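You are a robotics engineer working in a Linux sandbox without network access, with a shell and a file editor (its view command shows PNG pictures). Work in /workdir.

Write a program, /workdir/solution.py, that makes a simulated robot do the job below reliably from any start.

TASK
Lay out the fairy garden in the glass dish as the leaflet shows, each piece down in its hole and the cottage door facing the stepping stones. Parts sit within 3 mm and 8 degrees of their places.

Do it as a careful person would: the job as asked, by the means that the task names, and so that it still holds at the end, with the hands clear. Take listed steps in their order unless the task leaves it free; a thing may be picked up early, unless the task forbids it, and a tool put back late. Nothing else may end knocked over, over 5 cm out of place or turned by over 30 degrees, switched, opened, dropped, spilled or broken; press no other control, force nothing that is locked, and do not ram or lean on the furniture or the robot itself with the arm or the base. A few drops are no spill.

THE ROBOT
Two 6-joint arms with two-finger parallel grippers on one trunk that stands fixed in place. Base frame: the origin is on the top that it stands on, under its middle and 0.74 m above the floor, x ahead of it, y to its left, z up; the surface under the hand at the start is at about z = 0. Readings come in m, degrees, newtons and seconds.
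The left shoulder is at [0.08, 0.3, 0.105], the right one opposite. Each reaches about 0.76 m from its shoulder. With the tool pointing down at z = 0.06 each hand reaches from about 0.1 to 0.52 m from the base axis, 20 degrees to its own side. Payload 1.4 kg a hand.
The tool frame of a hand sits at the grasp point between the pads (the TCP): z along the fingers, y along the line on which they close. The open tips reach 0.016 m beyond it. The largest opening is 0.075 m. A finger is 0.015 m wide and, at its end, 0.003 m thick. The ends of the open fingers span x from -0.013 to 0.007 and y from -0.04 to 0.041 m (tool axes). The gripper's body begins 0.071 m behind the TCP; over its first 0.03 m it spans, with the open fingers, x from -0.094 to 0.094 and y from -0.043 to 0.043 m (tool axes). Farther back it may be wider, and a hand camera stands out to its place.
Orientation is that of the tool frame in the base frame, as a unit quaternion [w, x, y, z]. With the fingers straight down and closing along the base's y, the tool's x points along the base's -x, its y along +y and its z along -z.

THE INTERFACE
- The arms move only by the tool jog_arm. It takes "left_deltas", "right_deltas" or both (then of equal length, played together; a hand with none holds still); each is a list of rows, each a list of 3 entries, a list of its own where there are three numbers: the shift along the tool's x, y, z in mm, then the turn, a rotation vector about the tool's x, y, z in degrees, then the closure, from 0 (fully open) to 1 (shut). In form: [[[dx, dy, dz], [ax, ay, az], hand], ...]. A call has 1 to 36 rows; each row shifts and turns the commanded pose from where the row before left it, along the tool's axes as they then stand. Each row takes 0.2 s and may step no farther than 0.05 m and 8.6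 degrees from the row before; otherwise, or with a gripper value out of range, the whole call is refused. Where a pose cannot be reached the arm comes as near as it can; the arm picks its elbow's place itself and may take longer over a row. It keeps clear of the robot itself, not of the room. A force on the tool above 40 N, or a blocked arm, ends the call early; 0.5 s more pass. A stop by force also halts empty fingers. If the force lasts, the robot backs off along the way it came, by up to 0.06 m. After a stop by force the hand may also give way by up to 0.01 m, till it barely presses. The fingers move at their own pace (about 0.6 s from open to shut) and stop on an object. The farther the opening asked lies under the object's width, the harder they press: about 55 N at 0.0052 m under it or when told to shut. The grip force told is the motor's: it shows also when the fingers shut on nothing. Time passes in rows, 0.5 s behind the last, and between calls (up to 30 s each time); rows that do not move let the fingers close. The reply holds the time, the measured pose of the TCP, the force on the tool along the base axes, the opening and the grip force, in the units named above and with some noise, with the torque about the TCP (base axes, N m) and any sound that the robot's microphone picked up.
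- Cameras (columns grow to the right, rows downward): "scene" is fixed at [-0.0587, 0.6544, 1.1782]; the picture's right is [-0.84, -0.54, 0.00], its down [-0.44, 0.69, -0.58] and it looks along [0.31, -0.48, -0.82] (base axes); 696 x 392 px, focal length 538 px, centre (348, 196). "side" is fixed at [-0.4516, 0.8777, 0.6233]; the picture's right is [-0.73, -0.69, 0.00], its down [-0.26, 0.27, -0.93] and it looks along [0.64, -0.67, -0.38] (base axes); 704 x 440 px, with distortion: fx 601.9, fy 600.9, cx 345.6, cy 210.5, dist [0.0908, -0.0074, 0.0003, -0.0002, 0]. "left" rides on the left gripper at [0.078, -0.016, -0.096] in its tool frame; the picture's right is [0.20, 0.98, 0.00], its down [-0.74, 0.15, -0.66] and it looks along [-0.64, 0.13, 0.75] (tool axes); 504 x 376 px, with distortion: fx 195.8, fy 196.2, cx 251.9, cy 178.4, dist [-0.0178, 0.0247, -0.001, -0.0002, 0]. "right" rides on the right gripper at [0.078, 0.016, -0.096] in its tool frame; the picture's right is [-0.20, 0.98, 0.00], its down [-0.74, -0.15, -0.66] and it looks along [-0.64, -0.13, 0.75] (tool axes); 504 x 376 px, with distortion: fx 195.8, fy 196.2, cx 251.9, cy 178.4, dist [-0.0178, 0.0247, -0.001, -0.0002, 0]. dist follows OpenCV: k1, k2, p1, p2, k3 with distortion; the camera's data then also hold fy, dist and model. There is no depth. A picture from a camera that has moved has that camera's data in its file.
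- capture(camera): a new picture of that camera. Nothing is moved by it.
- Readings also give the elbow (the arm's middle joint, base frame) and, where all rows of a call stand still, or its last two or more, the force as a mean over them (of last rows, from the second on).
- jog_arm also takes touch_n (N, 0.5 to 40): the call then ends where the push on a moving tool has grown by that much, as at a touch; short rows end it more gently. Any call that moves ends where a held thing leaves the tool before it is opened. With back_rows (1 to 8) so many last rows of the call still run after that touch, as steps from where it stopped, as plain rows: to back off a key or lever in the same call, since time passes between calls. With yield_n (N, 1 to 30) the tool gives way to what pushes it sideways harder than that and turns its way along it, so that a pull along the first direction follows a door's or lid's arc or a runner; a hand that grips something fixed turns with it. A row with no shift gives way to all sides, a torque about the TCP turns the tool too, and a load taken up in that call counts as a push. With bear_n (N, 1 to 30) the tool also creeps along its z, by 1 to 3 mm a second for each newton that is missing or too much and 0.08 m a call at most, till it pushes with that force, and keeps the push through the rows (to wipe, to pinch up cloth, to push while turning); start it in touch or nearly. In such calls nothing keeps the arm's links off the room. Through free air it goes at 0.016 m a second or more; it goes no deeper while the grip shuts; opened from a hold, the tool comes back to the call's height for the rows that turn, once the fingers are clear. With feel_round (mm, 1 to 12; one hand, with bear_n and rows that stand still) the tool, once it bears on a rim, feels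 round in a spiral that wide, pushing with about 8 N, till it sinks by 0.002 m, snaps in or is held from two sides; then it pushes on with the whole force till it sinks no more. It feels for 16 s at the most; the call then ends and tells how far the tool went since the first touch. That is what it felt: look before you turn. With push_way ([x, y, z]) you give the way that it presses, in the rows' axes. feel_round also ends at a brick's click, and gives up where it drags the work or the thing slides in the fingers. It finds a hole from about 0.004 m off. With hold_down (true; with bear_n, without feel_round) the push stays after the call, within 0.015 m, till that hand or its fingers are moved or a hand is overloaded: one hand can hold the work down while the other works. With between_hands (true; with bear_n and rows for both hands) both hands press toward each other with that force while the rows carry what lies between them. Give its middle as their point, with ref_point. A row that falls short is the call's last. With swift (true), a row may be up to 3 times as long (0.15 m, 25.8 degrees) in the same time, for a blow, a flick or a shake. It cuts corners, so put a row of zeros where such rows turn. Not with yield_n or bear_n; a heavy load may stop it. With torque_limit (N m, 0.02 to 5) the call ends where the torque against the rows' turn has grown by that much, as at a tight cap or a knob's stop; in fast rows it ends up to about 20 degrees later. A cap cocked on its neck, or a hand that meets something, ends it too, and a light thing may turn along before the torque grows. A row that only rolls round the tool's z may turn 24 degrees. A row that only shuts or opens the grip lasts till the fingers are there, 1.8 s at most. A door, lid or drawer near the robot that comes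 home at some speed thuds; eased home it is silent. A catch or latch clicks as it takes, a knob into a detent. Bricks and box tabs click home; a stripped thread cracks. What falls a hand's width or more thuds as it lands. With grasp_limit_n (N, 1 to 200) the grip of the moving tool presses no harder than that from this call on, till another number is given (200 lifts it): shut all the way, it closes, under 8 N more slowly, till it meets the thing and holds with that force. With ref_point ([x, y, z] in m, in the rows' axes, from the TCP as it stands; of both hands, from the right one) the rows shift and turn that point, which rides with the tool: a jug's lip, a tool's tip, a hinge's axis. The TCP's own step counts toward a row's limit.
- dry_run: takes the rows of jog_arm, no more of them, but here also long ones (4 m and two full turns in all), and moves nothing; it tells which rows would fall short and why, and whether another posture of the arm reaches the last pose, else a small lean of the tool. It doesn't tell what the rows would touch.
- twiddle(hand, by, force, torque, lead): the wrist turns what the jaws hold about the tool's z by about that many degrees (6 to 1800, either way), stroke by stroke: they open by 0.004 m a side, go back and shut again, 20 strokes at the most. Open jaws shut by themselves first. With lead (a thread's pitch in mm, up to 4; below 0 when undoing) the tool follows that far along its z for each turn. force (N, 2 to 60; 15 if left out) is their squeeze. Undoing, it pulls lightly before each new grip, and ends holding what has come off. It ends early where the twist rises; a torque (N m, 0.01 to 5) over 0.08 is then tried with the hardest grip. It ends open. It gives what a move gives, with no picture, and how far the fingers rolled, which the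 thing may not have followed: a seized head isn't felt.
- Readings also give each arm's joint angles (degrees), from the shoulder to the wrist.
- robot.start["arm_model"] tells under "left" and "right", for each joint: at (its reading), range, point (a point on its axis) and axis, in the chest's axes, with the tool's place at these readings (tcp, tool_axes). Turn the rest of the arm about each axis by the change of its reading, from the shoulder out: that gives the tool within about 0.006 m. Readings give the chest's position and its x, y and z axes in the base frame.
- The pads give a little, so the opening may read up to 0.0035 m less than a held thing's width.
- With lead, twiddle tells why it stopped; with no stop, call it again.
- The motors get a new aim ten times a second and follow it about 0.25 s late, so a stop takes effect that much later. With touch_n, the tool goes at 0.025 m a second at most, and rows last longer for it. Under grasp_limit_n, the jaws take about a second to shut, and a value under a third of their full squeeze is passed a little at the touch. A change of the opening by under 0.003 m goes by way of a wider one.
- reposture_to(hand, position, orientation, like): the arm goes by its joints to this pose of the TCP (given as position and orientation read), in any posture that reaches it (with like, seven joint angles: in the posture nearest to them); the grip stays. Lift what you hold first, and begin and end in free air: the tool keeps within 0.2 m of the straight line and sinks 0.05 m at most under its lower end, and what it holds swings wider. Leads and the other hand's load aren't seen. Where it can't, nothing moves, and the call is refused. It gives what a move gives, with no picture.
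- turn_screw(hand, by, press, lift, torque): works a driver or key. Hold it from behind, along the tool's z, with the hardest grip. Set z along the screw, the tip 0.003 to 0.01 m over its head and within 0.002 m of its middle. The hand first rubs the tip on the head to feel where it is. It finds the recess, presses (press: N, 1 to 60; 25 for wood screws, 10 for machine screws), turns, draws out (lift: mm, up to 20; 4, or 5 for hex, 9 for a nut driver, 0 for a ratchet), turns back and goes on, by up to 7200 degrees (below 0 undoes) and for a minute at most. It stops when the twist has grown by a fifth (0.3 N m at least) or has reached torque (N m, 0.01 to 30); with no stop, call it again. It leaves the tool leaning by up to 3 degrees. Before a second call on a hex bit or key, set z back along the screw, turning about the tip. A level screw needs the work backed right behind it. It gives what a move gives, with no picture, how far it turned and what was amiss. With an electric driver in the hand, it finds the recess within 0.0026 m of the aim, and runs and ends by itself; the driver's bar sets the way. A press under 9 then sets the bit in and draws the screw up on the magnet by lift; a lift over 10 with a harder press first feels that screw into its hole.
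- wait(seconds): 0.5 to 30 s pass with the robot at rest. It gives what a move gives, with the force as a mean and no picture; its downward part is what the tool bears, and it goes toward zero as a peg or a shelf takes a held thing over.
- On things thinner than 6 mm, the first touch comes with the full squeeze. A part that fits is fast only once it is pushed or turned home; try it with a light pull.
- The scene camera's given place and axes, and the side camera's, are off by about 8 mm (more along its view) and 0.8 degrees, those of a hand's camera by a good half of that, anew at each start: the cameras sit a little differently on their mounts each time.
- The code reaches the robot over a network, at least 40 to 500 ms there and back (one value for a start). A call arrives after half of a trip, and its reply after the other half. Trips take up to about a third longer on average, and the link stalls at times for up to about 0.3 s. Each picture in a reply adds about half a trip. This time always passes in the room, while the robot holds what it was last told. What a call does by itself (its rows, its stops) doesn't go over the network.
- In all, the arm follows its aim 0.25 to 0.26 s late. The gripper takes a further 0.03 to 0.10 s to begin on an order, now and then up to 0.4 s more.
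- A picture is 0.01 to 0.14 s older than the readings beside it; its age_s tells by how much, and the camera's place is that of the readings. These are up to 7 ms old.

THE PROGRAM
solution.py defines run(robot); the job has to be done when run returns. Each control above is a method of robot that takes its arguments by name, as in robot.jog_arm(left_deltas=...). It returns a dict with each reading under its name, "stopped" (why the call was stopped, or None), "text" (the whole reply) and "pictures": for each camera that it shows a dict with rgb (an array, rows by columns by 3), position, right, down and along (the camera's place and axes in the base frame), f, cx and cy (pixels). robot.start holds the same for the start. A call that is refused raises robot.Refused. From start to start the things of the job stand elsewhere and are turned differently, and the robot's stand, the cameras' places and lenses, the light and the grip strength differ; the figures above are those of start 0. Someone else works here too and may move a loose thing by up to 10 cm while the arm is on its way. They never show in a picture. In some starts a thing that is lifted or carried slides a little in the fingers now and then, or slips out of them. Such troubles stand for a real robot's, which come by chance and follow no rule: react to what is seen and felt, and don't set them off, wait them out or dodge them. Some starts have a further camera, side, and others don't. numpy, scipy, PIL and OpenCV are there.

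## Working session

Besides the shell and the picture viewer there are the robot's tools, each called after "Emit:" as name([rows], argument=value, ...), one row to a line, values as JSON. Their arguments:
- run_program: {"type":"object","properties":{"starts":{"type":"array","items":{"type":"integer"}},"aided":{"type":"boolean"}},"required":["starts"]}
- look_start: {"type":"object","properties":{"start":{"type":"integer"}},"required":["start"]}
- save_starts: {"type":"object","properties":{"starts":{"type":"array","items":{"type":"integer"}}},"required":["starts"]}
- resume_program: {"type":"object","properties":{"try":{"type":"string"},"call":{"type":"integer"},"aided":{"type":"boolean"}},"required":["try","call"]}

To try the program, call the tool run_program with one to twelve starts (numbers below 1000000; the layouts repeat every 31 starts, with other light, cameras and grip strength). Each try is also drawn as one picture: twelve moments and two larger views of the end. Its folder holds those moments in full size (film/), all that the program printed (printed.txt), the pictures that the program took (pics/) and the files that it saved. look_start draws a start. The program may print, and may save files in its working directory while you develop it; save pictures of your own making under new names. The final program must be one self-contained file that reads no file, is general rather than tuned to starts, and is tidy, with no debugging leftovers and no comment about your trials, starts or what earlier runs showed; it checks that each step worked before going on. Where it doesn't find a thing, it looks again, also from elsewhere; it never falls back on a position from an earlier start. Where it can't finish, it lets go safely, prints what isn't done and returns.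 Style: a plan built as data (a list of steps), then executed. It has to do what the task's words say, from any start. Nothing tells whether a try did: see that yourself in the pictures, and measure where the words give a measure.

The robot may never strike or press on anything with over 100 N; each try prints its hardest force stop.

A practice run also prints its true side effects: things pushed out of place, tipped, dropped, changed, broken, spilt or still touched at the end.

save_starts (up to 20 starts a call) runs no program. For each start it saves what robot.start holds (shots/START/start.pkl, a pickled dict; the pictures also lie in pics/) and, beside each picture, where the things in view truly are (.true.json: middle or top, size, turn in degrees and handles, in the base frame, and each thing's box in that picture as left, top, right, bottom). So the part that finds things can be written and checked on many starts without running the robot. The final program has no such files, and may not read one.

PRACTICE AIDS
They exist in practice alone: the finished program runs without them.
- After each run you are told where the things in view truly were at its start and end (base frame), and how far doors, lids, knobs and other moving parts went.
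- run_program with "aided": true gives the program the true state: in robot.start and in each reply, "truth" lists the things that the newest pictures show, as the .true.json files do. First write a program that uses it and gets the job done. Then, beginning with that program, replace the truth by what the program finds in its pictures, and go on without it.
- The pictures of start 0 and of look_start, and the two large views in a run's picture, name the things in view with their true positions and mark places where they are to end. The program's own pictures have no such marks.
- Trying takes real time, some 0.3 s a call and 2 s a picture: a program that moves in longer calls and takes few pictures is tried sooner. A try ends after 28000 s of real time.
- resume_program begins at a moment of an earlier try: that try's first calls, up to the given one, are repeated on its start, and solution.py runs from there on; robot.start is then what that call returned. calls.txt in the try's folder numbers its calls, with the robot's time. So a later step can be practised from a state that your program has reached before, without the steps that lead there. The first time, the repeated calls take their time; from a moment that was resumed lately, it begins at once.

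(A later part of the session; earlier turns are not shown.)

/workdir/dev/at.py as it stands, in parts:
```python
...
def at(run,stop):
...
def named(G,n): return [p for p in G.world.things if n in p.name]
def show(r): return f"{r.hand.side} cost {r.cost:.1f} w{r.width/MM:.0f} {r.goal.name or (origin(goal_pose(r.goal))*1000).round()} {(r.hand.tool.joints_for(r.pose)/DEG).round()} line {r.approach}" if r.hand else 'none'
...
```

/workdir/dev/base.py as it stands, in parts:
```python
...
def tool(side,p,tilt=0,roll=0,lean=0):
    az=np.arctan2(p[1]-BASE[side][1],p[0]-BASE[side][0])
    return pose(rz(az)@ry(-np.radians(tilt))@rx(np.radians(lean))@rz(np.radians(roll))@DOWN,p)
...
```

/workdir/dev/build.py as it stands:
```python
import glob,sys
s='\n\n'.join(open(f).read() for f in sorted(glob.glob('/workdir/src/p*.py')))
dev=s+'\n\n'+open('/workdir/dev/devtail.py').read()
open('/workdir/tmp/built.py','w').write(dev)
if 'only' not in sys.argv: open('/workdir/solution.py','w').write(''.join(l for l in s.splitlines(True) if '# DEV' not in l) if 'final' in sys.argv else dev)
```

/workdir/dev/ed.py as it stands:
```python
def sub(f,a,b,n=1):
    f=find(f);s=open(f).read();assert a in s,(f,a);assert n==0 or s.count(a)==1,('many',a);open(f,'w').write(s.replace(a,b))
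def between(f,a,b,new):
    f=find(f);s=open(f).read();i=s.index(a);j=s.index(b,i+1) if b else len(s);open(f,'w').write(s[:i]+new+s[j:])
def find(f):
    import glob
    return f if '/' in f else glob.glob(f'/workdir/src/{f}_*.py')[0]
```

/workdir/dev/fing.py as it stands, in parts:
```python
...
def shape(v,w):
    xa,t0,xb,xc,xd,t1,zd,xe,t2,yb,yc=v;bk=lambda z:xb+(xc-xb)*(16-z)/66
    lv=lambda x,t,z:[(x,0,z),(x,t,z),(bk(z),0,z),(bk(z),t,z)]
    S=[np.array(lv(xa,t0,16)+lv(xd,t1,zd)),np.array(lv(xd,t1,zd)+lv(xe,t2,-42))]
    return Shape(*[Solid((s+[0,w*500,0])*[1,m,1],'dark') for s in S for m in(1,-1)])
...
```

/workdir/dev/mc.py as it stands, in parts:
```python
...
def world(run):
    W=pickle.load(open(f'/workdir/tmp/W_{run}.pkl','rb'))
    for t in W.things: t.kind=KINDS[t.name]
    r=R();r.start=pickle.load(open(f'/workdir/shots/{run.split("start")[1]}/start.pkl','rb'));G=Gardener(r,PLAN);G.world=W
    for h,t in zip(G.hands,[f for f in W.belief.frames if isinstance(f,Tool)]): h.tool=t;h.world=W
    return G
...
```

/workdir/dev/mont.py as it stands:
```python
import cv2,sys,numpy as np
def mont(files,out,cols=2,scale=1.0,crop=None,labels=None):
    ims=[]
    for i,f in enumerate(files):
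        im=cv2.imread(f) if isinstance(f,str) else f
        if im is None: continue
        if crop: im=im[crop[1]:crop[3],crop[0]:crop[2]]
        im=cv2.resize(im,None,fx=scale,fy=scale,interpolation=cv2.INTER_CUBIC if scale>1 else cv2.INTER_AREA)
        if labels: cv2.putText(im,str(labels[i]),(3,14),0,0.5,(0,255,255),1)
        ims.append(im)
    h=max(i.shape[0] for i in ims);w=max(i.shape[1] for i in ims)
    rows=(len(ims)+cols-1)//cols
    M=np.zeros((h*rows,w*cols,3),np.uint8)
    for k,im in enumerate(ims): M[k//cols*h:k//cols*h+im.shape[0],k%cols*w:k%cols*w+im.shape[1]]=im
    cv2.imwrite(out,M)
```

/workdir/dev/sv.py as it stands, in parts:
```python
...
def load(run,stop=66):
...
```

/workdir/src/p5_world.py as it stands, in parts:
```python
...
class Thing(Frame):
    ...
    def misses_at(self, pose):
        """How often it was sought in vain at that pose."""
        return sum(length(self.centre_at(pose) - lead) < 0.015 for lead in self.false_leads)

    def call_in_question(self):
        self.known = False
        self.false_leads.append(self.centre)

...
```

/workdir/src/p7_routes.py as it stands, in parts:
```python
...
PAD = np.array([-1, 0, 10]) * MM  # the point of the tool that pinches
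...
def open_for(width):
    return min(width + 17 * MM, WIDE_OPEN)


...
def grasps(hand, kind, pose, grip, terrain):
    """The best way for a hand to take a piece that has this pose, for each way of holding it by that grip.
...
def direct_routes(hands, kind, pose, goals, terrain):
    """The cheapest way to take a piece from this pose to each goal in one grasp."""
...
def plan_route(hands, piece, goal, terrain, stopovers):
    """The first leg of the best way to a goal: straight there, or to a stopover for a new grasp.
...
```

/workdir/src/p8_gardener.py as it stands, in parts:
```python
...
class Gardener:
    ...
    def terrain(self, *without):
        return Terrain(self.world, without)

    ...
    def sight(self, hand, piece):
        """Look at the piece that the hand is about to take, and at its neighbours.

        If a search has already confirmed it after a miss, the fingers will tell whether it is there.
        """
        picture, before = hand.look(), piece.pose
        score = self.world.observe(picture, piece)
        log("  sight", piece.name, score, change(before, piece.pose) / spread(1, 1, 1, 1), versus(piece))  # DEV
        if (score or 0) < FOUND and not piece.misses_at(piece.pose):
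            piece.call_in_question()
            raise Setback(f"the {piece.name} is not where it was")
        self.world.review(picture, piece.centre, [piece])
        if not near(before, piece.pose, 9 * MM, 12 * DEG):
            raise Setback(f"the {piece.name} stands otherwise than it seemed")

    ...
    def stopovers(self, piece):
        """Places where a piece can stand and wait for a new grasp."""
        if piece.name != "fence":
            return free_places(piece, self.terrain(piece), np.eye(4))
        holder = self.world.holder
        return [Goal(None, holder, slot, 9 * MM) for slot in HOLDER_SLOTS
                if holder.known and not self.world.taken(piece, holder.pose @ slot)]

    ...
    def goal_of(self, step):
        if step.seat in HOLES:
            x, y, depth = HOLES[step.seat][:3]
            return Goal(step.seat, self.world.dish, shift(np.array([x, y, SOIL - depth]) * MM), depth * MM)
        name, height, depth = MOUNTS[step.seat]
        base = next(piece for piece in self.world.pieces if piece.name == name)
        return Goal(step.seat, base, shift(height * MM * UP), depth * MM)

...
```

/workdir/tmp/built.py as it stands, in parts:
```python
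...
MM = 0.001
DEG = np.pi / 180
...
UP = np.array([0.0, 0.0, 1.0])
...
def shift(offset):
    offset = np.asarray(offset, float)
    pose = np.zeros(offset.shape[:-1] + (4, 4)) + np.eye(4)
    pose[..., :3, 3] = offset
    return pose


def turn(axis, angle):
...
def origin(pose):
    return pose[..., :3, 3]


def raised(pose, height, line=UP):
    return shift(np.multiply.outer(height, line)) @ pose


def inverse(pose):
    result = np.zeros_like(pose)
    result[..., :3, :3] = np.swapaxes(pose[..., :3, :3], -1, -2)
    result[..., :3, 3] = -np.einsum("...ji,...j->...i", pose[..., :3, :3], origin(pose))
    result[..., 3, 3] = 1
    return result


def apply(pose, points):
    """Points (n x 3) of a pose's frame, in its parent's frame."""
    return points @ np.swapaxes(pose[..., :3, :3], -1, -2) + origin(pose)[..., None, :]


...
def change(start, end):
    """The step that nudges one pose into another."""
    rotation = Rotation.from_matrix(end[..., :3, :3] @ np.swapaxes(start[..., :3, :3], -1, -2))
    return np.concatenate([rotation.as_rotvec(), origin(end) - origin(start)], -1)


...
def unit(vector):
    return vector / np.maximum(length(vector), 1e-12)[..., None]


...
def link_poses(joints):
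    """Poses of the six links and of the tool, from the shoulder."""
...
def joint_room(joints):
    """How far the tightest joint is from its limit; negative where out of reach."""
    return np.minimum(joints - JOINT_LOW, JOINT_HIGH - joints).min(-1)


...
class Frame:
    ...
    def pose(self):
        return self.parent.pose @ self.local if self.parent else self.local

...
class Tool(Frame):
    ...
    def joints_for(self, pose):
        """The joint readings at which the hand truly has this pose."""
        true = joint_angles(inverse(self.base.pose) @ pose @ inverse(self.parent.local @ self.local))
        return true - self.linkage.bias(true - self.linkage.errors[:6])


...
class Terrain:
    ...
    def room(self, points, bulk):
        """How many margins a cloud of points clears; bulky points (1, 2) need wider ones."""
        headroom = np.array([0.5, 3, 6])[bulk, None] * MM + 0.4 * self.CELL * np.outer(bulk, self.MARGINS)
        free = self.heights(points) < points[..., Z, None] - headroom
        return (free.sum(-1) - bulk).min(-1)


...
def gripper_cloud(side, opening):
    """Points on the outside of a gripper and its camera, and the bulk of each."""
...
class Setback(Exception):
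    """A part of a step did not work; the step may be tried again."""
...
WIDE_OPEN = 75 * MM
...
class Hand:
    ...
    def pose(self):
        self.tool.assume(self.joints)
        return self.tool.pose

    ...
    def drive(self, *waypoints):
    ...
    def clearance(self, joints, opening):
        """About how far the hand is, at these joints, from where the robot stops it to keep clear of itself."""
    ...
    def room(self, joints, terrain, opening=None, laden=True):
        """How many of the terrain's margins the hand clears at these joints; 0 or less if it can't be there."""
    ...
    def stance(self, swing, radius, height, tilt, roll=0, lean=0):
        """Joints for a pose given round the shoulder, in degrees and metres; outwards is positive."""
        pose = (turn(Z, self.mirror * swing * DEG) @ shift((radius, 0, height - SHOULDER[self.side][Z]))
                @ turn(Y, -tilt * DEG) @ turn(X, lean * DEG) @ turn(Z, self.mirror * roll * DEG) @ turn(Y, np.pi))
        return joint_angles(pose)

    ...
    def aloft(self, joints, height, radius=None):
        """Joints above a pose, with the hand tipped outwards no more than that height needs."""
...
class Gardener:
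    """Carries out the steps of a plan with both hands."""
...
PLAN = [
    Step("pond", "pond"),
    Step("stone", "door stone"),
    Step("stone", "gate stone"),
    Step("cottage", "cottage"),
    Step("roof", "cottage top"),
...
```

```bash
cd /workdir/dev && python - <<'E'
from ed import *
sub('p8','''        piece.call_in_question()
        raise Setback(f"no hand can take''','''        if piece.misses_at(piece.pose) < 3:
            piece.call_in_question()
        raise Setback(f"no hand can take''')
E
python build.py only; ./lg 027_start5 330 420 'DRY|find|stands' 200 | head -60; ls ../tmp/at_*
```

```text
330 held 22.40 [0 0 0 -0.5 0 -0.5] | err [3.9 4.8 -0.3] tilt 0/0 foot 0
334 watch [67.7 81.6] [0 -0.7 0 -0.5 0.2 -0.3] | err [0.1 0.7 -0.3] tilt 0/1 foot 085
335 hover 0 [-1.3 0.5 -2.8] [-0.1 0.3 0.3]
336 watch [65.0 76.7] [0 0 0 0 0 0] | err [0.1 0.2 -0.3] tilt 0/1 foot 059
340 hover 3 [0.7 0.5 -0.5] [0.1 0.1 0.1]
342 landed 0 2.7 of 14.0 [0 0.2 0 -0.6 0.6 -11.3] [0.2 2.4 11.2] | err [0.7 0.4 -1.0] tilt 0/1 foot 048
344 landed 0 14.9 of 14.0 [0.5 0.5 -0.2 -0.3 0.5 0.9] [0.4 2.9 14.8] | err [1.3 -0.3 -0.1] tilt 1/1 foot 036
348 verify 0.72 True [0 0 0 0.2 -0.1 0.6] | err [0.1 0.7 0.4] tilt 0/0 foot 036
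351 verify 0.58 True [0.3 0.3 0.1 0.3 -0.2 0.6] | err [-0.1 0.5 0.4] tilt 0/0 foot 036
351 ROUTE red toadstool right cost 1.9 tilt 10 width 24 front toadstool [41.6 -7.2 132.9 61.7 2.7 -19.1]
354 regained [0.1 -0.2 0.1 -0.2 0.1 -0.1]
357 sight red toadstool 0.71 [0 0 0 -0.1 0 -0.0] | err [4.5 4.1 -0.3] tilt 0/0 foot 0
359 hover 0 [-0.2 1.2 0.1] [-0.1 0.1 0.3]
360 sight red toadstool 0.76 [0 0 0 -0.1 0.1 -0.0] | err [4.3 4.3 -0.3] tilt 0/0 foot 0
361 regained [-0.2 -0.2 0.1 0.1 -0.1 -0.0]
364 regained [-0.1 0 0 0 0 0.1]
366 hover 1 [-0.9 0 0.1] [0.1 0 -0.1]
368 down 0 [0.1 0 -0.1 0 0.4 -0.4] | err [4.3 4.4 -0.3] tilt 0/0 foot 0
370 held 22.40 [0 -0.1 0 -1.0 0 0.1] | err [3.1 4.9 -0.3] tilt 0/0 foot 0
372 regained [0 0 0 0.1 0 0]
375 watch [71.0 79.5] [0.3 -0.6 0 -0.6 -0.2 -0.4] | err [-0.2 0.9 -0.6] tilt 1/1 foot 086
376 hover 0 [0.7 0.2 4.6] [0.5 0.1 -0.1]
377 watch [65.5 77.8] [0 -0.3 0 -0.1 -0.1 -0.1] | err [0.4 0.9 0] tilt 1/1 foot 051
378 hover 0 [0.2 -0.8 2.1] [0.3 0 0.1]
381 landed 0 14.3 of 14.0 [-0.3 0.1 0.1 0 -0.7 0.3] [-0.5 3.8 7.1] | err [0.2 1.7 -0.5] tilt 0/1 foot 036
385 verify 0.61 True [-0.3 0.2 0 0.2 0.3 0.2] | err [-0.4 -0.2 -0.1] tilt 0/0 foot 036
388 verify 0.69 True [-0.3 0.6 0 0.3 0.4 0.4] | err [-0.3 -0.3 0.2] tilt 1/0 foot 036
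388 ROUTE fern left cost 0.9 tilt 0 width 36 left fern [19.3 24.0 97.5 63.0 -0.8 -1.4]
393 sight fern 0.63 [0 0 0 -0.1 -0.1 0] | err [7.0 6.6 -1.0] tilt 0/0 foot 0
394 hover 0 [-0.8 -0.7 -1.7] [-0.2 0.4 0.1]
395 sight fern 0.64 [0 0 0 0 0.1 -0.0] | err [7.0 6.7 -1.0] tilt 0/0 foot 0
396 hover 0 [0.3 -0.5 0.7] [0.2 -0.3 -0.3]
398 down 0 [0.2 0.1 -0.3 -1.5 -0.1 -0.2] | err [7.0 6.7 -1.0] tilt 0/0 foot 0
400 held 36.70 [0 -0.1 0 1.5 0 0.2] | err [7.3 5.8 -1.0] tilt 0/0 foot 0
404 watch [57.3 73.6] [-0.2 0 0 -0.3 0.4 -0.3] | err [1.1 0 -1.2] tilt 1/1 foot 079
405 hover 0 [-1.0 -1.5 -0.3] [0.1 0.2 -0.2]
406 watch [55.8 74.8] [0.1 -0.1 0 -0.1 -0.1 0] | err [1.8 -0.7 -1.8] tilt 0/0 foot 057
407 hover 0 [0.5 0.2 0.4] [-0.1 -0.1 0.2]
410 landed 0 16.9 of 16.0 [-0.1 0.1 0.3 -1.5 0.9 0.9] [2.3 -0.8 7.6] | err [2.8 -0.2 -1.9] tilt 0/0 foot 034
414 verify 0.58 True [-0.3 0.2 -0.1 0.1 -0.3 -0.0] | err [1.2 0.6 -1.0] tilt 0/0 foot 034
417 verify 0.59 True [-0.2 0.2 0 0.1 -0.4 -0.0] | err [1.1 0.6 -1.0] tilt 0/0 foot 034
417 ROUTE fern left cost 3.3 tilt 5 width 36 right fern [-31.4 34.5 80.2 65.8 3.4 46.0]
420 sight fern 0.65 [0 0 0 0 -0.1 -0.0] | err [5.7 4.4 -1.0] tilt 0/0 foot 0
../tmp/at_021_start14_336.pkl
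../tmp/at_021_start17_143.pkl
../tmp/at_021_start18_640.pkl
../tmp/at_021_start5_227.pkl
```

```bash
cd /workdir && cat src/p1*.py | sed -n 1,163p; cat dev/core.py
```

```text
"""Lay out the fairy garden in the glass dish, step by step as the leaflet shows.

The hand cameras find every thing by matching a solid model of it. One Kalman filter holds
the places of the things together with the errors of the arms and cameras, so each picture
also calibrates the robot. PLAN, at the end of the file, lists the steps.
"""
import itertools
from collections import namedtuple
from functools import cached_property, lru_cache

import cv2
import numpy as np
from scipy.linalg import block_diag
from scipy.spatial import ConvexHull
from scipy.spatial.transform import Rotation

MM = 0.001
DEG = np.pi / 180
X, Y, Z = range(3)
UP = np.array([0.0, 0.0, 1.0])


# ----------------------------------------------------------------------------- geometry
# Poses are 4x4 matrices; most helpers also take stacks of them. A small change of a pose
# is six numbers: a turn about its own origin, then a shift, both in its parent's axes.

def shift(offset):
    offset = np.asarray(offset, float)
    pose = np.zeros(offset.shape[:-1] + (4, 4)) + np.eye(4)
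    pose[..., :3, 3] = offset
    return pose


def turn(axis, angle):
    angle = np.asarray(angle, float)
    i, j = (axis + 1) % 3, (axis + 2) % 3
    pose = np.zeros(angle.shape + (4, 4)) + np.eye(4)
    pose[..., i, i] = pose[..., j, j] = np.cos(angle)
    pose[..., j, i] = np.sin(angle)
    pose[..., i, j] = -pose[..., j, i]
    return pose


def origin(pose):
    return pose[..., :3, 3]


def raised(pose, height, line=UP):
    return shift(np.multiply.outer(height, line)) @ pose


def inverse(pose):
    result = np.zeros_like(pose)
    result[..., :3, :3] = np.swapaxes(pose[..., :3, :3], -1, -2)
    result[..., :3, 3] = -np.einsum("...ji,...j->...i", pose[..., :3, :3], origin(pose))
    result[..., 3, 3] = 1
    return result


def apply(pose, points):
    """Points (n x 3) of a pose's frame, in its parent's frame."""
    return points @ np.swapaxes(pose[..., :3, :3], -1, -2) + origin(pose)[..., None, :]


def nudged(pose, step):
    step = np.asarray(step, float)
    result = shift(origin(pose) + step[..., 3:])
    result[..., :3, :3] = Rotation.from_rotvec(step[..., :3]).as_matrix() @ pose[..., :3, :3]
    return result


def change(start, end):
    """The step that nudges one pose into another."""
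    rotation = Rotation.from_matrix(end[..., :3, :3] @ np.swapaxes(start[..., :3, :3], -1, -2))
    return np.concatenate([rotation.as_rotvec(), origin(end) - origin(start)], -1)


def near(pose, other, distance, angle):
    step = change(pose, other)
    return (length(step[..., 3:]) < distance) & (length(step[..., :3]) < angle)


def adjoint(pose):
    rotation = pose[:3, :3]
    x, y, z = origin(pose)
    result = np.zeros((6, 6))
    result[:3, :3] = result[3:, 3:] = rotation
    result[3:, :3] = np.array([[0, -z, y], [z, 0, -x], [-y, x, 0]]) @ rotation
    return result


def length(vector):
    return np.sqrt(np.square(vector).sum(-1))


def unit(vector):
    return vector / np.maximum(length(vector), 1e-12)[..., None]


def spread(tilt, yaw, across, height):
    """Standard deviations of a pose, from degrees and millimetres."""
    return np.array([tilt * DEG, tilt * DEG, yaw * DEG, across * MM, across * MM, height * MM])


def grid(*axes):
    """Every combination of the given values, one to a row."""
    return np.stack(np.meshgrid(*axes, indexing="ij"), -1).reshape(-1, len(axes)).astype(float)


# --------------------------------------------------------------------------- kinematics

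SHOULDER = {"left": np.array([0.06, 0.3, 0.105]), "right": np.array([0.06, -0.3, 0.105])}
JOINT_AXES = (Z, Y, Y, Y, X, Z)
JOINT_STEPS = shift([(0, 0, 0), (0.02, 0, 0), (0, 0, 0.264), (-0.06, 0, 0.245), (0, 0, 0.074), (0, 0, 0)])
WRIST_TO_TOOL = np.array([0.044, 0, 0.1663])
JOINT_LOW = np.array([-148, -88, 24, -88, -88, -118]) * DEG
JOINT_HIGH = np.array([148, 118, 175, 88, 88, 118]) * DEG
LINK_MASSES = np.array([0, 1.3, 1.0, 0.45, 0.4, 0.7])
LINK_CENTRES = shift([(0, 0, 0), (0, 0, 0.13), (-0.05, 0, 0.12), (-0.04, 0, 0.06), (0, 0, 0.01), (0.015, 0, 0.08)])


def link_poses(joints):
    """Poses of the six links and of the tool, from the shoulder."""
    poses, pose = [], np.eye(4)
    for k, axis in enumerate(JOINT_AXES):
        pose = pose @ JOINT_STEPS[k] @ turn(axis, joints[..., k])
        poses.append(pose)
    return poses + [pose @ shift(WRIST_TO_TOOL)]


def joint_angles(tool):
    """Joint angles for a tool pose given from the shoulder. Where it is too far, the elbow is just past its limit."""
    wrist = origin(tool) - tool[..., :3, :3] @ WRIST_TO_TOOL
    swing = np.arctan2(wrist[..., Y], wrist[..., X])
    local = turn(Z, -swing) @ tool
    lean = -np.arcsin(np.clip(local[..., Y, Z], -1, 1))
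    pitch = np.arctan2(local[..., X, Z], local[..., Z, Z]) % (2 * np.pi)
    rest = turn(X, -lean) @ turn(Y, -pitch) @ local
    roll = np.arctan2(rest[..., Y, X], rest[..., X, X])
    out = length(wrist[..., :2]) - 0.02 - 0.074 * np.sin(pitch)
    up = wrist[..., Z] - 0.074 * np.cos(pitch)
    upper, fore = 0.264, np.hypot(0.245, 0.06)
    cosine = (out ** 2 + up ** 2 - upper ** 2 - fore ** 2) / (2 * upper * fore)
    bend = np.arccos(np.clip(cosine, -1, np.cos(10 * DEG)))
    lift = np.arctan2(out, up) - np.arctan2(fore * np.sin(bend), upper + fore * np.cos(bend))
    elbow = bend + np.arctan2(0.06, 0.245)
    return np.stack([swing, lift, elbow, pitch - lift - elbow, lean, roll], -1)


def gravity_torques(joints):
    links = link_poses(joints)
    torques, mass, moment = [], 0.0, 0.0
    for k in reversed(range(6)):
        mass += LINK_MASSES[k]
        moment = moment + LINK_MASSES[k] * origin(links[k] @ LINK_CENTRES[k])
        lever, axis = moment - mass * origin(links[k]), links[k][..., :3, JOINT_AXES[k]]
        torques.append(9.8 * (lever[..., X] * axis[..., Y] - lever[..., Y] * axis[..., X]))
    return np.stack(torques[::-1], -1)


def joint_room(joints):
    """How far the tightest joint is from its limit; negative where out of reach."""
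    return np.minimum(joints - JOINT_LOW, JOINT_HIGH - joints).min(-1)
import sys,pickle,time;sys.path.insert(0,'/workdir/dev')
log=lambda *a:None
import glob
for f in [g.split('/')[-1][:-3] for g in sorted(glob.glob('/workdir/src/p*.py'))]: exec(compile(open(f'/workdir/src/{f}.py').read(),f'/workdir/src/{f}.py','exec'))
from mont import mont
np.set_printoptions(precision=2,suppress=True,linewidth=170)
def camT(p):
    u,_,v=np.linalg.svd(np.array([p['right'],p['down'],p['along']]).T);T=shift(p['position']);T[:3,:3]=u@v;return T
def mount(h):
    R=np.array([[0.2022,-0.73864,-0.64306],[0.97934,0.15254,0.13272],[0,-0.65661,0.75423]]);T=shift([.0781,-.016,-.0967]);u,_,v=np.linalg.svd(R);T[:3,:3]=u@v
    return T if h=='left' else np.diag([1,-1,1,1.])@T@np.diag([-1,1,1,1.])
def overlay(pic,items,h=45,k=4,centre=None,text=''):
    c=pic.project(apply(items[0][1],items[0][0].centre[None]) if centre is None else centre[None])[0].round()
    im=cv2.resize(cv2.getRectSubPix(pic.rgb,(2*h+1,2*h+1),tuple(c))[...,::-1],None,fx=k,fy=k,interpolation=cv2.INTER_CUBIC)
    for it in items:
        for u in pic.outline(it[0],it[1],it[2] if len(it)>2 else [])[0].pixel:
            v=((u-c+h+.5)*k).astype(int)
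            if (v>=0).all() and (v<len(im)).all(): im[v[1],v[0]]=(255,255,0);im[v[1]-1,v[0]]=(255,0,255)
    if pic.joints is not None: im=im[::-1,::-1].copy()
    cv2.putText(im,text,(3,12),0,.42,(0,255,255),1);return im
```

```bash
cd /workdir/dev && ./lg 027_start5 215 262 'find|stands' 260 | head -40
```

```text
219 sight chimney 0.83 [0 0 0 0 0.1 -0.0] | err [3.2 4.6 -0.1] tilt 0/0 foot 0
220 regained [0 -0.1 0.1 -0.1 0.1 -0.1]
221 DRY right hand would fall short: row 1, 3, 4, 5 (row 1: the arm would meet the robot's body; short by 01 m and 0 degrees; no clear posture reaches the last pose from here; it does with the tool turned by [10.0, 11.0, -3.0] degrees about the base axes)
Setback: the right hand would come too near the robot.
221 ROUTE chimney right cost 31.6 tilt 40 width 14 roof peg [-3.1 6.7 146.0 62.9 17.4 -22.6]
224 sight chimney 0.83 [0 0 0 0 0 0] | err [3.2 4.5 -0.1] tilt 0/0 foot 0
225 regained [0 -0.1 0.1 0 0.2 -0.0]
226 DRY right hand would fall short: row 3, 4, 5 (row 3: the arm would meet the robot's body; short by 006 m and 1.0 degrees; no clear posture reaches the last pose from here; it does with the tool turned by [3.0, 13.0, -7.0] degrees about the base axes)
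Setback: the right hand would come too near the robot.
226 ROUTE chimney right cost 31.0 tilt 20 width 14 roof peg [-19.2 -15.5 149.1 62.1 11.0 -30.8]
229 sight chimney 0.83 [0 0 0 0 0 -0.0] | err [3.2 4.5 -0.1] tilt 0/0 foot 0
230 regained [-0.1 0 0 0 0.1 -0.1]
231 DRY right hand would fall short: row 1, 3, 4, 5 (row 1: the arm would meet the robot's body; short by 007 m and 0 degrees; no clear posture reaches the last pose from here; it does with the tool turned by [14.0, 3.0, -5.0] degrees about the base axes)
Setback: the right hand would come too near the robot.
231 ROUTE chimney right cost 45.2 tilt 30 width 14 roof peg [-14.2 -3.2 146.4 62.5 13.9 -25.2]
234 sight chimney 0.78 [0 0 0 0 0 0] | err [3.2 4.5 -0.1] tilt 0/0 foot 0
235 regained [0.1 0 -0.1 0.1 0.2 0.1]
236 DRY right hand would fall short: row 1, 3, 4, 5 (row 1: the arm would meet the robot's body; short by 003 m and 0 degrees; no clear posture reaches the last pose from here; it does with the tool turned by [6.0, 13.0, -5.0] degrees about the base axes)
Setback: the right hand would come too near the robot.
236 ROUTE chimney right cost 51.2 tilt 30 width 14 roof peg [-7.9 -5.5 148.4 62.3 15.0 -27.8]
239 sight chimney 0.80 [0 0 0 0 0 0] | err [3.2 4.5 -0.1] tilt 0/0 foot 0
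240 regained [0 -0.2 0.1 0 0.2 -0.2]
241 DRY right hand would fall short: row 3, 4, 5 (row 3: the arm would meet the robot's body; short by 006 m and 1.0 degrees; no clear posture reaches the last pose from here; it does with the tool turned by [4.0, 13.0, -5.0] degrees about the base axes)
Setback: the right hand would come too near the robot.
241 ROUTE chimney right cost 63.0 tilt 20 width 14 roof peg [-27.3 -12.2 146.9 61.8 9.4 -25.5]
244 sight chimney 0.83 [0 0 0 0 0 0] | err [3.2 4.5 -0.1] tilt 0/0 foot 0
245 regained [-0.2 0 -0.1 0 0 -0.2]
246 DRY right hand would fall short: row 1, 3, 4, 5 (row 1: the arm would meet the robot's body; short by 009 m and 1.0 degrees; no clear posture reaches the last pose from here; it does with the tool turned by [10.0, 11.0, -3.0] degrees about the base axes)
Setback: the right hand would come too near the robot.
246 ROUTE chimney right cost 69.0 tilt 20 width 14 roof peg [-19.6 -15.2 149.0 62.0 10.9 -30.6]
249 sight chimney 0.82 [0 0 0 0 0 -0.0] | err [3.1 4.5 -0.1] tilt 0/0 foot 0
250 regained [0.1 -0.1 0.1 0 0.2 -0.2]
251 DRY right hand would fall short: row 1, 3, 4, 5 (row 1: the arm would meet the robot's body; short by 005 m and 0 degrees; no clear posture reaches the last pose from here; it does with the tool turned by [14.0, 3.0, -5.0] degrees about the base axes)
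Setback: the right hand would come too near the robot.
251 ROUTE chimney right cost 75.6 tilt 40 width 14 roof peg [-1.8 6.3 146.4 62.7 17.6 -23.0]
254 sight chimney 0.83 [0 0 0 0 0 0] | err [3.2 4.4 -0.1] tilt 0/0 foot 0
255 regained [-0.1 -0.3 0.1 0.1 0.2 -0.1]
256 DRY right hand would fall short: row 3, 4, 5 (row 3: the arm would meet the robot's body; short by 005 m and 1.0 degrees; no clear posture reaches the last pose from here; it does with the tool turned by [3.0, 13.0, -7.0] degrees about the base axes)
Setback: the right hand would come too near the robot.
256 ROUTE chimney right cost 88.3 tilt 15 width 14 roof peg [-28.9 -18.7 148.6 61.6 8.1 -29.1]
```

```bash
cd /workdir/dev && ./lg 027_start5 180 218 'find|stands' 200 | grep -E 'ROUTE|Setback'; cat > g5.py <<'E'
from at import *
G=at('027_start5',216)
p=named(G,'chimney')[0];h=G.hands[1];h.shunned=[]
T=G.terrain(p)
print(p.centre*1000)
for g in sorted(grasps(h,p.kind,p.pose,p.kind.grips[0],T),key=lambda g:g.cost):
    j=h.tool.joints_for(g.pose)
    js=h.tool.joints_for(raised(g.pose,np.array([0,.007,.02,.04]),unit(g.approach)))
    print('%.1f'%g.cost,'tilt %.0f'%(np.arccos(-g.pose[2,2])/DEG),g.pose[:3,2],g.approach,(j/DEG).round(),h.clearance(js,open_for(.014))*1000)
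st=[s for s in PLAN if s.piece=='chimney'][0]
print(show(plan_route(G.hands,p,G.goal_of(st),T,G.stopovers)))
for r in sorted(direct_routes(G.hands,p.kind,p.pose,G.stopovers(p),T),key=lambda r:r.cost): print(show(r))
E
python g5.py
```

```text
182 ROUTE roof left cost 3.4 tilt 0 width 52 cottage top [-87.2 43.1 66.9 73.3 0.4 -44.9]
214 ROUTE chimney right cost 25.0 tilt 20 width 14 roof peg [-26.6 -12.4 147.0 61.9 9.6 -25.9]
[ 111.2 -365.5    9.9]
20.0 tilt 20 [-0.3  0.0 -0.9] [ 0.4 -0.0  1.0] [-27.0 -12.0 147.0  62.0  10.0 -26.0] [-3.8 -2.4 -2.4  0.2]
20.6 tilt 25 [-0.4 -0.1 -0.9] [0.5 0.1 1.0] [-17.0  -9.0 148.0  62.0  12.0 -27.0] [-0.6  0.1 -0.3  3.9]
21.3 tilt 30 [-0.5 -0.1 -0.9] [0.6 0.1 1.0] [-15.0  -3.0 146.0  63.0  14.0 -25.0] [-0.8 -1.4 -1.4  1.0]
22.1 tilt 35 [-0.5 -0.2 -0.8] [0.6 0.3 1.0] [ -5.0   1.0 147.0  62.0  16.0 -25.0] [-0.9  0.5 -0.3  0.6]
23.0 tilt 40 [-0.6 -0.3 -0.8] [0.8 0.3 1.0] [ -3.0   7.0 146.0  63.0  17.0 -22.0] [-2.9 -3.6 -3.9 -1.7]
right cost 25.0 w14 roof peg [-27.0 -12.0 147.0  62.0  10.0 -26.0] line [ 0.4 -0.0  1.0]
right cost 22.4 w14 [ 200.0 -170.0    0.0] [-27.0 -12.0 147.0  62.0  10.0 -26.0] line [ 0.4 -0.0  1.0]
right cost 22.5 w14 [ 320.0 -310.0    0.0] [-27.0 -12.0 147.0  62.0  10.0 -26.0] line [ 0.4 -0.0  1.0]
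right cost 22.6 w14 [220.0 -70.0   0.0] [-27.0 -12.0 147.0  62.0  10.0 -26.0] line [ 0.4 -0.0  1.0]
right cost 22.6 w14 [140.0  90.0   0.0] [-27.0 -12.0 147.0  62.0  10.0 -26.0] line [ 0.4 -0.0  1.0]
right cost 25.0 w14 [140.0 150.0   0.0] [-27.0 -12.0 147.0  62.0  10.0 -26.0] line [ 0.4 -0.0  1.0]
right cost 29.0 w14 [ 260.0 -110.0    0.0] [-27.0 -12.0 147.0  62.0  10.0 -26.0] line [ 0.4 -0.0  1.0]
right cost 29.1 w14 [ 120.0 -370.0    0.0] [-27.0 -12.0 147.0  62.0  10.0 -26.0] line [ 0.4 -0.0  1.0]
right cost 29.1 w14 [140.0 -10.0   0.0] [-27.0 -12.0 147.0  62.0  10.0 -26.0] line [ 0.4 -0.0  1.0]
right cost 30.9 w14 [380.0 -10.0   0.0] [-17.0  -9.0 148.0  62.0  12.0 -27.0] line [0.5 0.1 1.0]
none
none
none
```

```bash
cd /workdir/dev && cat > g6.py <<'E'
from at import *
G=at('027_start5',216)
p=named(G,'chimney')[0];h=G.hands[1];h.shunned=[]
T=G.terrain(p)
grip=p.kind.grips[0]
for op in (31,22):
 for pitch in (-65,-60,-50,-40,-30,30,40,50,55,60,65):
  out=[]
  for yaw in range(0,360,12):
    pose=shift(origin(p.pose))@turn(Z,yaw*DEG)@shift(grip.height*MM*UP)@turn(Y,np.pi+pitch*DEG)@shift(-PAD)
    j=h.tool.joints_for(pose[None])
    if joint_room(j)[0]<2*DEG: continue
    pts,bulk=gripper_cloud(h.side,op)
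    c=h.clearance(j,op*MM)[0]*1000
    if c>-8: out.append(f'{yaw}:T{T.room(apply(pose,pts),bulk)} c{c:.0f} j{joint_room(j)[0]/DEG:.0f}')
  print(op,pitch,out)
for t in G.world.things: print(t.name,t.known,t.home,(t.centre*1000).round(),round(t.tilt/DEG))
E
python g6.py
```

```text
31 -65 []
31 -60 []
31 -50 []
31 -40 []
31 -30 []
31 30 ['12:T4 c-1 j25', '24:T2 c-4 j26']
31 40 ['12:T2 c-7 j24', '24:T2 c-3 j25', '36:T1 c-7 j26', '288:T-2 c-7 j20', '300:T-2 c-6 j19', '312:T-2 c-0 j20', '324:T-2 c-3 j20', '336:T-2 c-8 j21']
31 50 ['0:T-2 c-6 j20', '36:T-2 c-8 j25', '276:T-2 c-7 j16', '288:T-2 c-3 j16', '300:T-2 c-3 j15', '312:T-2 c3 j16', '324:T-2 c4 j16', '336:T-2 c2 j17', '348:T-2 c-2 j19']
31 55 ['0:T-2 c-3 j18', '12:T-2 c-7 j20', '264:T-2 c-7 j15', '276:T-2 c-5 j14', '288:T-2 c-1 j14', '300:T-2 c-1 j13', '312:T-2 c4 j14', '324:T-2 c5 j14', '336:T-2 c5 j15', '348:T-2 c2 j17']
31 60 ['0:T-2 c0 j17', '12:T-2 c-5 j19', '264:T-2 c-5 j13', '276:T-2 c-3 j12', '288:T-2 c1 j11', '300:T-2 c1 j11', '312:T-2 c5 j11', '324:T-2 c6 j12', '336:T-2 c6 j13', '348:T-2 c5 j15']
31 65 ['0:T-2 c4 j15', '12:T-2 c-2 j17', '240:T-2 c-7 j14', '252:T-2 c-6 j12', '264:T-2 c-3 j11', '276:T-2 c-1 j10', '288:T-2 c3 j9', '300:T-2 c3 j9', '312:T-2 c6 j9', '324:T-2 c8 j10', '336:T-2 c8 j11', '348:T-2 c9 j13']
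22 -65 []
22 -60 []
22 -50 []
22 -40 []
22 -30 []
22 30 ['12:T4 c-1 j25', '24:T2 c-0 j26']
22 40 ['12:T2 c-7 j24', '24:T2 c-3 j25', '36:T1 c-4 j26', '288:T-2 c-7 j20', '300:T-2 c-6 j19', '312:T-2 c-0 j20', '324:T-2 c-3 j20', '336:T-2 c-8 j21']
22 50 ['0:T-2 c-6 j20', '36:T-2 c-8 j25', '276:T-2 c-5 j16', '288:T-2 c-3 j16', '300:T-2 c-3 j15', '312:T-2 c3 j16', '324:T-2 c4 j16', '336:T-2 c2 j17', '348:T-2 c-2 j19']
22 55 ['0:T-2 c-3 j18', '12:T-2 c-7 j20', '264:T-2 c-7 j15', '276:T-2 c-3 j14', '288:T-2 c-1 j14', '300:T-2 c-1 j13', '312:T-2 c4 j14', '324:T-2 c5 j14', '336:T-2 c5 j15', '348:T-2 c2 j17']
22 60 ['0:T-2 c0 j17', '12:T-2 c-5 j19', '264:T-2 c-5 j13', '276:T-2 c-2 j12', '288:T-2 c1 j11', '300:T-2 c1 j11', '312:T-2 c5 j11', '324:T-2 c6 j12', '336:T-2 c6 j13', '348:T-2 c5 j15']
22 65 ['0:T-2 c4 j15', '12:T-2 c-2 j17', '240:T-2 c-6 j14', '252:T-2 c-6 j12', '264:T-2 c-3 j11', '276:T-2 c-0 j10', '288:T-2 c3 j9', '300:T-2 c3 j9', '312:T-2 c6 j9', '324:T-2 c8 j10', '336:T-2 c8 j11', '348:T-2 c9 j13']
dish True False [259. 105.  25.] 0
holder True False [ 312. -179.   10.] 0
leaflet True False [554. 104. 132.] 0
leaflet True False [ 553. -776.  132.] 0
pond True True [233.  27.  52.] 0
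roof True True [309. 104.  96.] 0
fern True False [402. 117.  40.] 0
fern True False [354. 413.  40.] 0
moss True False [161. 460.  18.] 0
red toadstool True False [ 176. -120.   23.] 0
red toadstool True False [ 191. -223.   23.] 0
yellow toadstool True False [414.  45.  23.] 0
cottage True True [310. 104.  63.] 0
chimney True False [ 111. -365.   10.] 0
stone True True [259. 101.  51.] 0
stone True True [219. 108.  52.] 0
fence True False [ 286. -222.   30.] 0
fence True False [ 269. -253.   30.] 0
```

```bash
cd /workdir/dev && cat > g6.py <<'E'
from at import *
G=at('027_start5',216)
p=named(G,'chimney')[0];h=G.hands[1];h.shunned=[]
if len(sys.argv)>1: p.local=shift((-.010,.074,0));h=G.hands[0]
T=G.terrain(p)
grip=p.kind.grips[0]
for aside in (0,-10,10,-20,20):
 op=31+2*abs(aside)
 for pitch in (-40,-30,-20,-10,0,10,20,25,30,35,40):
  out=[]
  for yaw in range(0,360,12):
    pose=shift(origin(p.pose))@turn(Z,yaw*DEG)@shift(grip.height*MM*UP)@turn(Y,np.pi+pitch*DEG)@shift(-PAD+(0,aside*MM,0))
    j=h.tool.joints_for(pose[None])
    if joint_room(j)[0]<2*DEG: continue
    pts,bulk=gripper_cloud(h.side,op)
    c=h.clearance(j,op*MM)[0]*1000;t=T.room(apply(pose,pts),bulk)
    if c>-3 and t>0: out.append(f'{yaw}:T{t} c{c:.0f} j{joint_room(j)[0]/DEG:.0f}')
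  if out: print(aside,pitch,' '.join(out))
E
python g6.py; echo; python g6.py 13
```

```text
0 25 12:T2 c-1 j26
0 30 12:T4 c-1 j25
0 35 24:T3 c-1 j26
0 40 24:T2 c-3 j25
-10 20 0:T3 c-1 j27
-10 25 0:T3 c1 j26 12:T4 c-1 j27
-10 30 0:T3 c0 j25 12:T4 c1 j26
-10 35 0:T1 c-2 j24 12:T2 c2 j25 24:T4 c-1 j26
-10 40 12:T1 c1 j24 24:T2 c1 j26
-20 25 12:T2 c-1 j27
-20 30 12:T3 c0 j27
-20 35 12:T1 c2 j26 24:T4 c-1 j27
-20 40 24:T2 c1 j26

0 -40 276:T2 c8 j20 288:T1 c4 j23
0 10 132:T3 c3 j9 144:T1 c-0 j21
0 20 132:T3 c1 j16 144:T3 c-0 j19 156:T1 c-2 j20
0 25 120:T1 c2 j4 132:T3 c-0 j16 144:T3 c-1 j16 156:T2 c-2 j17
0 30 120:T2 c1 j8 132:T3 c-2 j13 144:T3 c-3 j13 156:T3 c-3 j15
0 35 120:T3 c-0 j11 132:T3 c-3 j10
0 40 120:T2 c-2 j7
-10 -40 264:T2 c0 j18 276:T2 c12 j21 288:T1 c4 j24
-10 10 132:T3 c4 j8 144:T1 c-1 j21
-10 20 132:T3 c2 j15 144:T3 c0 j19 156:T2 c-2 j19
-10 25 120:T3 c3 j3 132:T3 c0 j16 144:T3 c-1 j16 156:T2 c-2 j16
-10 30 120:T3 c1 j6 132:T3 c-1 j13 144:T3 c-3 j13 156:T3 c-3 j14
-10 35 120:T4 c-0 j10 132:T3 c-3 j10
-10 40 120:T2 c-1 j8
10 -40 276:T2 c9 j19 288:T1 c5 j21
10 35 24:T1 c4 j23
10 40 24:T2 c3 j22
-20 -40 264:T2 c9 j19 276:T2 c14 j22 288:T1 c9 j26
-20 10 132:T3 c4 j7 144:T1 c-1 j21
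-20 20 132:T3 c2 j15 144:T3 c0 j19 156:T2 c-2 j19
-20 25 132:T3 c0 j17 144:T3 c-1 j15 156:T2 c-2 j16
-20 30 120:T4 c-2 j5 132:T3 c-1 j13 144:T3 c-2 j12 156:T3 c-3 j13
-20 35 120:T4 c-2 j9 132:T3 c-2 j10
-20 40 120:T2 c-1 j9
20 -40 276:T2 c2 j18 288:T1 c6 j20
20 35 24:T2 c0 j21 36:T2 c-1 j6
20 40 24:T2 c0 j20
```

```bash
cd /workdir/dev && cat > g7.py <<'E'
from at import *
G=at('027_start5',216)
p=named(G,'chimney')[0]
T=G.terrain()
H=T.maps[...,0]
im=np.clip(H/0.13*255,0,255).astype(np.uint8)[:260,100:420][::-1,::-1]
im=cv2.cvtColor(cv2.resize(im,None,fx=1.5,fy=1.5),cv2.COLOR_GRAY2BGR)
a=cv2.imread(glob.glob('/workdir/shots/5/pics/*right.png')[0])[::-1,::-1]
b=cv2.imread(glob.glob('/workdir/shots/5/pics/*scene.png')[0])
o=np.zeros((392,480+504+696,3),np.uint8);o[:390,:480]=im;o[:376,480:984]=a;o[:b.shape[0],984:984+b.shape[1]]=b[:392,:696]
cv2.imwrite('/workdir/tmp/a.png',o)
E
python g7.py
```

```text
(no output)
```

View /workdir/tmp/a.png

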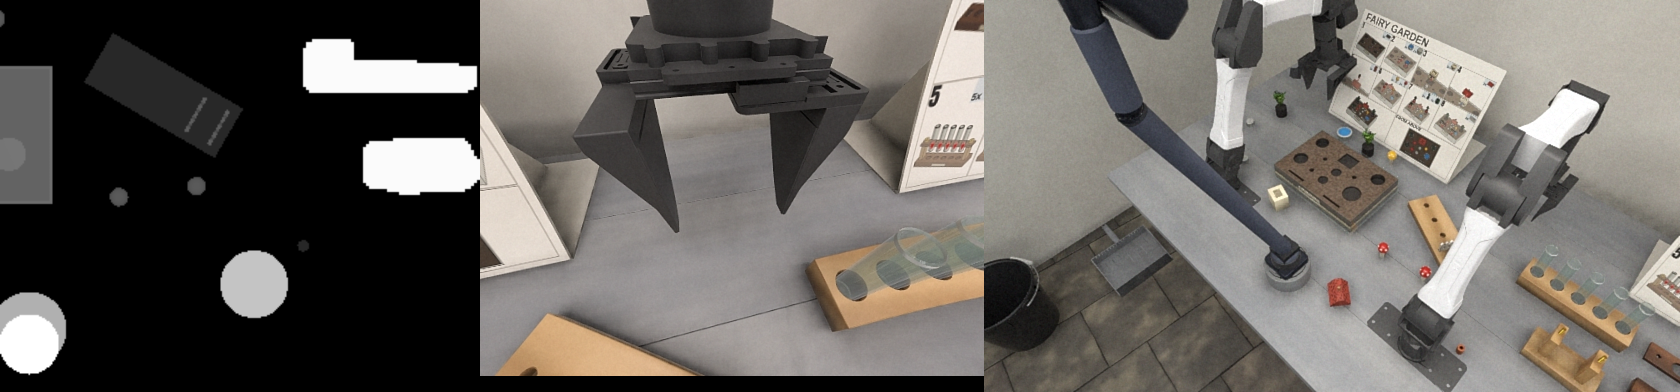

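```bash
cd /workdir/dev && cat pb11.py; cat devtail.py; grep -n "FINGER = " -A4 ../src/p2_*.py
```

```text
from core import *
import re
D2=pickle.load(open('/workdir/runs/024_start5/probe.pkl','rb'))
for d in D2:
    if d[0]=='right' and ('another' in d[3] or 'turned by' in d[3]):
        m=re.search(r'turned by (\[.*\])',d[3]);s=''
        if m:
            T=nudged(link_poses(d[1][-1])[-1],np.r_[np.array(eval(m[1]))*DEG,0,0,0]);s=f"z {T[:3,2]} y {T[:3,1]} x {T[:3,0]} q {(joint_angles(T)/DEG).round()}"
        else: T=link_poses(d[1][-1])[-1];s=f"z {T[:3,2]} y {T[:3,1]} x {T[:3,0]} q {(joint_angles(T)/DEG).round()}"
        if not m or np.random.rand()<.3: print(d[4],re.search(r'short by [\d.]+',d[3])[0],m[1] if m else 'another',s)
import sys,time,traceback,pickle,os,json;sys.path.insert(0,'/workdir/dev')
np.set_printoptions(precision=1,suppress=True,linewidth=200,floatmode='fixed')
cv2.setNumThreads(1)
_R=[None]
_TN={'pond':'toy pond','stone':'stepping stone','cottage':'toy cottage','roof':'cottage roof','chimney':'chimney pot','fern':'button fern','moss':'moss plug','fence':'picket fence','dish':'planting dish','holder':'ornament holder'}
def log(*a): print(getattr(_R[0],'n',''),*[f'{x:.2f}' if isinstance(x,float) else x for x in a])
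def versus(th,base=None):
    tr=getattr(_R[0],'__dict__',{}).get('truth') or []
    def true(t):
        c=[u for u in tr if u['name']==_TN.get(t.name,t.name)]
        return min(c,key=lambda u:length(t.centre-u['centre'])) if c else None
    u=true(th);b=true(base) if isinstance(base,Thing) else None
    if not u: return ''
    e=th.centre-u['centre']-((base.centre-b['centre'])*(1,1,0) if b else 0)
    return f"| err {e/MM} tilt {th.tilt/DEG:.0f}/{u['tilt']} foot {u['foot_top_z'][0]}"
class _P(pickle.Pickler):
    def persistent_id(s,o):
        if o is _R[0]: return ('robot',)
        if isinstance(o,type) and globals().get(o.__name__) is o: return ('cls',o.__name__)
        for n,k in KINDS.items():
            if o is k: return ('kind',n)
            if o is k.shape: return ('shape',n)
        if isinstance(o,Shape): return ('shape','dish' if o.radius>.1 else 'fern' if o.radius>.035 else 'moss')
class _U(pickle.Unpickler):
    def persistent_load(s,p): return _R[0] if p[0]=='robot' else globals()[p[1]] if p[0]=='cls' else KINDS[p[1]] if p[0]=='kind' else KINDS[p[1]].shape
_adv=Gardener.advance
def _advance(self,*a):
    if os.path.exists('tape.pkl') and hasattr(_R[0],'_f') and '_f' in _R[0].__dict__:
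        os.makedirs('snap',exist_ok=True)
        with open(f'snap/{_R[0].n}.pkl','wb') as f: _P(f).dump(self)
    return _adv(self,*a)
Gardener.advance=_advance
_run=run
def run(robot):
    from rec import Rec
    so=sys.stdout;sys.stdout=open('out.txt','w',buffering=1);_R[0]=Rec(robot);t=time.time()
    import shutil,resource;shutil.copy('/workdir/tmp/built.py','used.py')
    try:
        if robot.start.get('time',1)>0:
            r,n=open('/workdir/tmp/resume.txt').read().split();_R[0].n=int(n)
            work(_U(open(f'/workdir/runs/{r}/snap/{n}.pkl','rb')).load())
        else: _run(_R[0])
        if robot.start.get('truth') or 'truth' in _R[0].__dict__: _R[0].capture(camera='scene')
    except Exception: traceback.print_exc(file=sys.stdout);print('CRASH',file=so)
    print('real',round(time.time()-t),'cpu',round(time.process_time()),'MB',resource.getrusage(0).ru_maxrss//1000);sys.stdout=so
149:FINGER = np.array([(16, 5.5, -7.5, -0.2, 2.7), (-10.5, 5.4, -31.1, 1.2, 7.5),
150-                   (-42, 5.5, -59.1, 2.8, 20.5), (-66, 5.5, -80, 4, 25)])
151-
152-
153-@lru_cache
```

```bash
cd /workdir/dev && cat > g8.py <<'E'
from at import *
G=at('027_start5',216)
C=[]
for side,pos,pitches,yaws,asides in (('right',origin(named(G,'chimney')[0].pose),(15,20,25,30,35,40),(336,348,0,12,24,36),(0,-10,-20)),('left',(-.010,.074,0),(-40,-35,-30),(252,264,276,288),(0,)),('left',(-.010,.074,0),(0,10,20,30),(120,132,144,156),(0,))):
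  h=G.hands[side=='right']
  for aside in asides:
   for pitch in pitches:
    for yaw in yaws:
     for b in (0,5,10):
      pose=shift(pos)@turn(Z,yaw*DEG)@shift((b*MM*np.sign(pitch+.1),0,14*MM))@turn(Y,np.pi+pitch*DEG)@shift(-PAD+(0,aside*MM,0))
      j=h.tool.joints_for(pose[None]);op=(31+2*abs(aside))*MM
      if joint_room(j)[0]>DEG: C.append((side,aside,pitch,yaw,b,j[0],op,h.clearance(j,op)[0]))
pickle.dump(C,open('/workdir/tmp/cands.pkl','wb'));print(len(C))
E
python g8.py; python build.py only; cat ../tmp/built.py > ../solution.py; cat >> ../solution.py <<'E'
def run(robot):
    G=Gardener(robot,PLAN);out=[]
    for h in G.hands: h.drive(h.aloft(h.joints,.17),h.stance(*((10,.2,.165,2,0) if h.side=='right' else (-90,.18,.16,3,0))))
    for c in pickle.load(open('/workdir/tmp/cands.pkl','rb')):
        h=G.hands[c[0]=='right']
        poses=link_poses(np.linspace(h.aim,c[5],9))[-1]
        steps=change(np.eye(4),inverse(poses[:-1])@poses[1:])
        rows=[[(s[3:]/MM).tolist(),(s[:3]/DEG).tolist(),1-c[6]/WIDE_OPEN] for s in steps]
        out.append((*c,robot.dry_run(**{h.side+'_deltas':rows})['text']))
    pickle.dump(out,open('probe.pkl','wb'))
E
```

```text
402
```

Emit:
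run_program(starts=[5], aided=true)

```text
start 5: the program ran to its end; ended at 79 s after 404 calls; force stops 0; side effects: none; picture: runs/028_start5/film.png
truly, at the start (base frame, m): planting dish middle [0.255, 0.1, 0.028], turned -90.0 degrees; stepping stone middle [0.148, 0.336, 0.008], turned -147.0 degrees; stepping stone middle [0.255, 0.44, 0.008], turned -58.0 degrees; toy pond middle [0.406, 0.207, 0.008], turned 178.0 degrees; moss plug middle [0.156, 0.453, 0.018], turned 169.0 degrees; toy cottage middle [0.115, 0.158, 0.021], turned 71.0 degrees; button fern middle [0.396, 0.112, 0.041], turned -63.0 degrees; button fern middle [0.347, 0.406, 0.041], turned -38.0 degrees; red toadstool middle [0.172, -0.124, 0.023], turned -51.0 degrees; red toadstool middle [0.186, -0.227, 0.023], turned 180.0 degrees; yellow toadstool middle [0.408, 0.04, 0.023], turned 110.0 degrees; picket fence middle [0.282, -0.227, 0.03], turned -30.0 degrees; picket fence middle [0.264, -0.257, 0.03], turned -30.0 degrees; cottage roof middle [0.033, -0.12, 0.021], turned -130.0 degrees; chimney pot middle [0.108, -0.37, 0.01], turned 49.0 degrees; glass tube middle [0.345, -0.397, 0.066], turned -90.0 degrees
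truly, at the end (base frame, m): planting dish middle [0.255, 0.1, 0.028], turned -90.0 degrees; stepping stone middle [0.148, 0.336, 0.008], turned -147.0 degrees; stepping stone middle [0.255, 0.44, 0.008], turned -58.0 degrees; toy pond middle [0.406, 0.207, 0.008], turned 178.0 degrees; moss plug middle [0.156, 0.453, 0.018], turned 169.0 degrees; toy cottage middle [0.115, 0.158, 0.021], turned 71.0 degrees; button fern middle [0.396, 0.112, 0.041], turned -63.0 degrees; button fern middle [0.347, 0.406, 0.041], turned -38.0 degrees; red toadstool middle [0.172, -0.124, 0.023], turned -51.0 degrees; red toadstool middle [0.186, -0.227, 0.023], turned 180.0 degrees; yellow toadstool middle [0.408, 0.04, 0.023], turned 110.0 degrees; picket fence middle [0.282, -0.227, 0.03], turned -30.0 degrees; picket fence middle [0.264, -0.257, 0.03], turned -30.0 degrees; cottage roof middle [0.033, -0.12, 0.021], turned -130.0 degrees; chimney pot middle [0.108, -0.37, 0.01], turned 49.0 degrees; glass tube middle [0.345, -0.397, 0.066], turned -90.0 degrees
```

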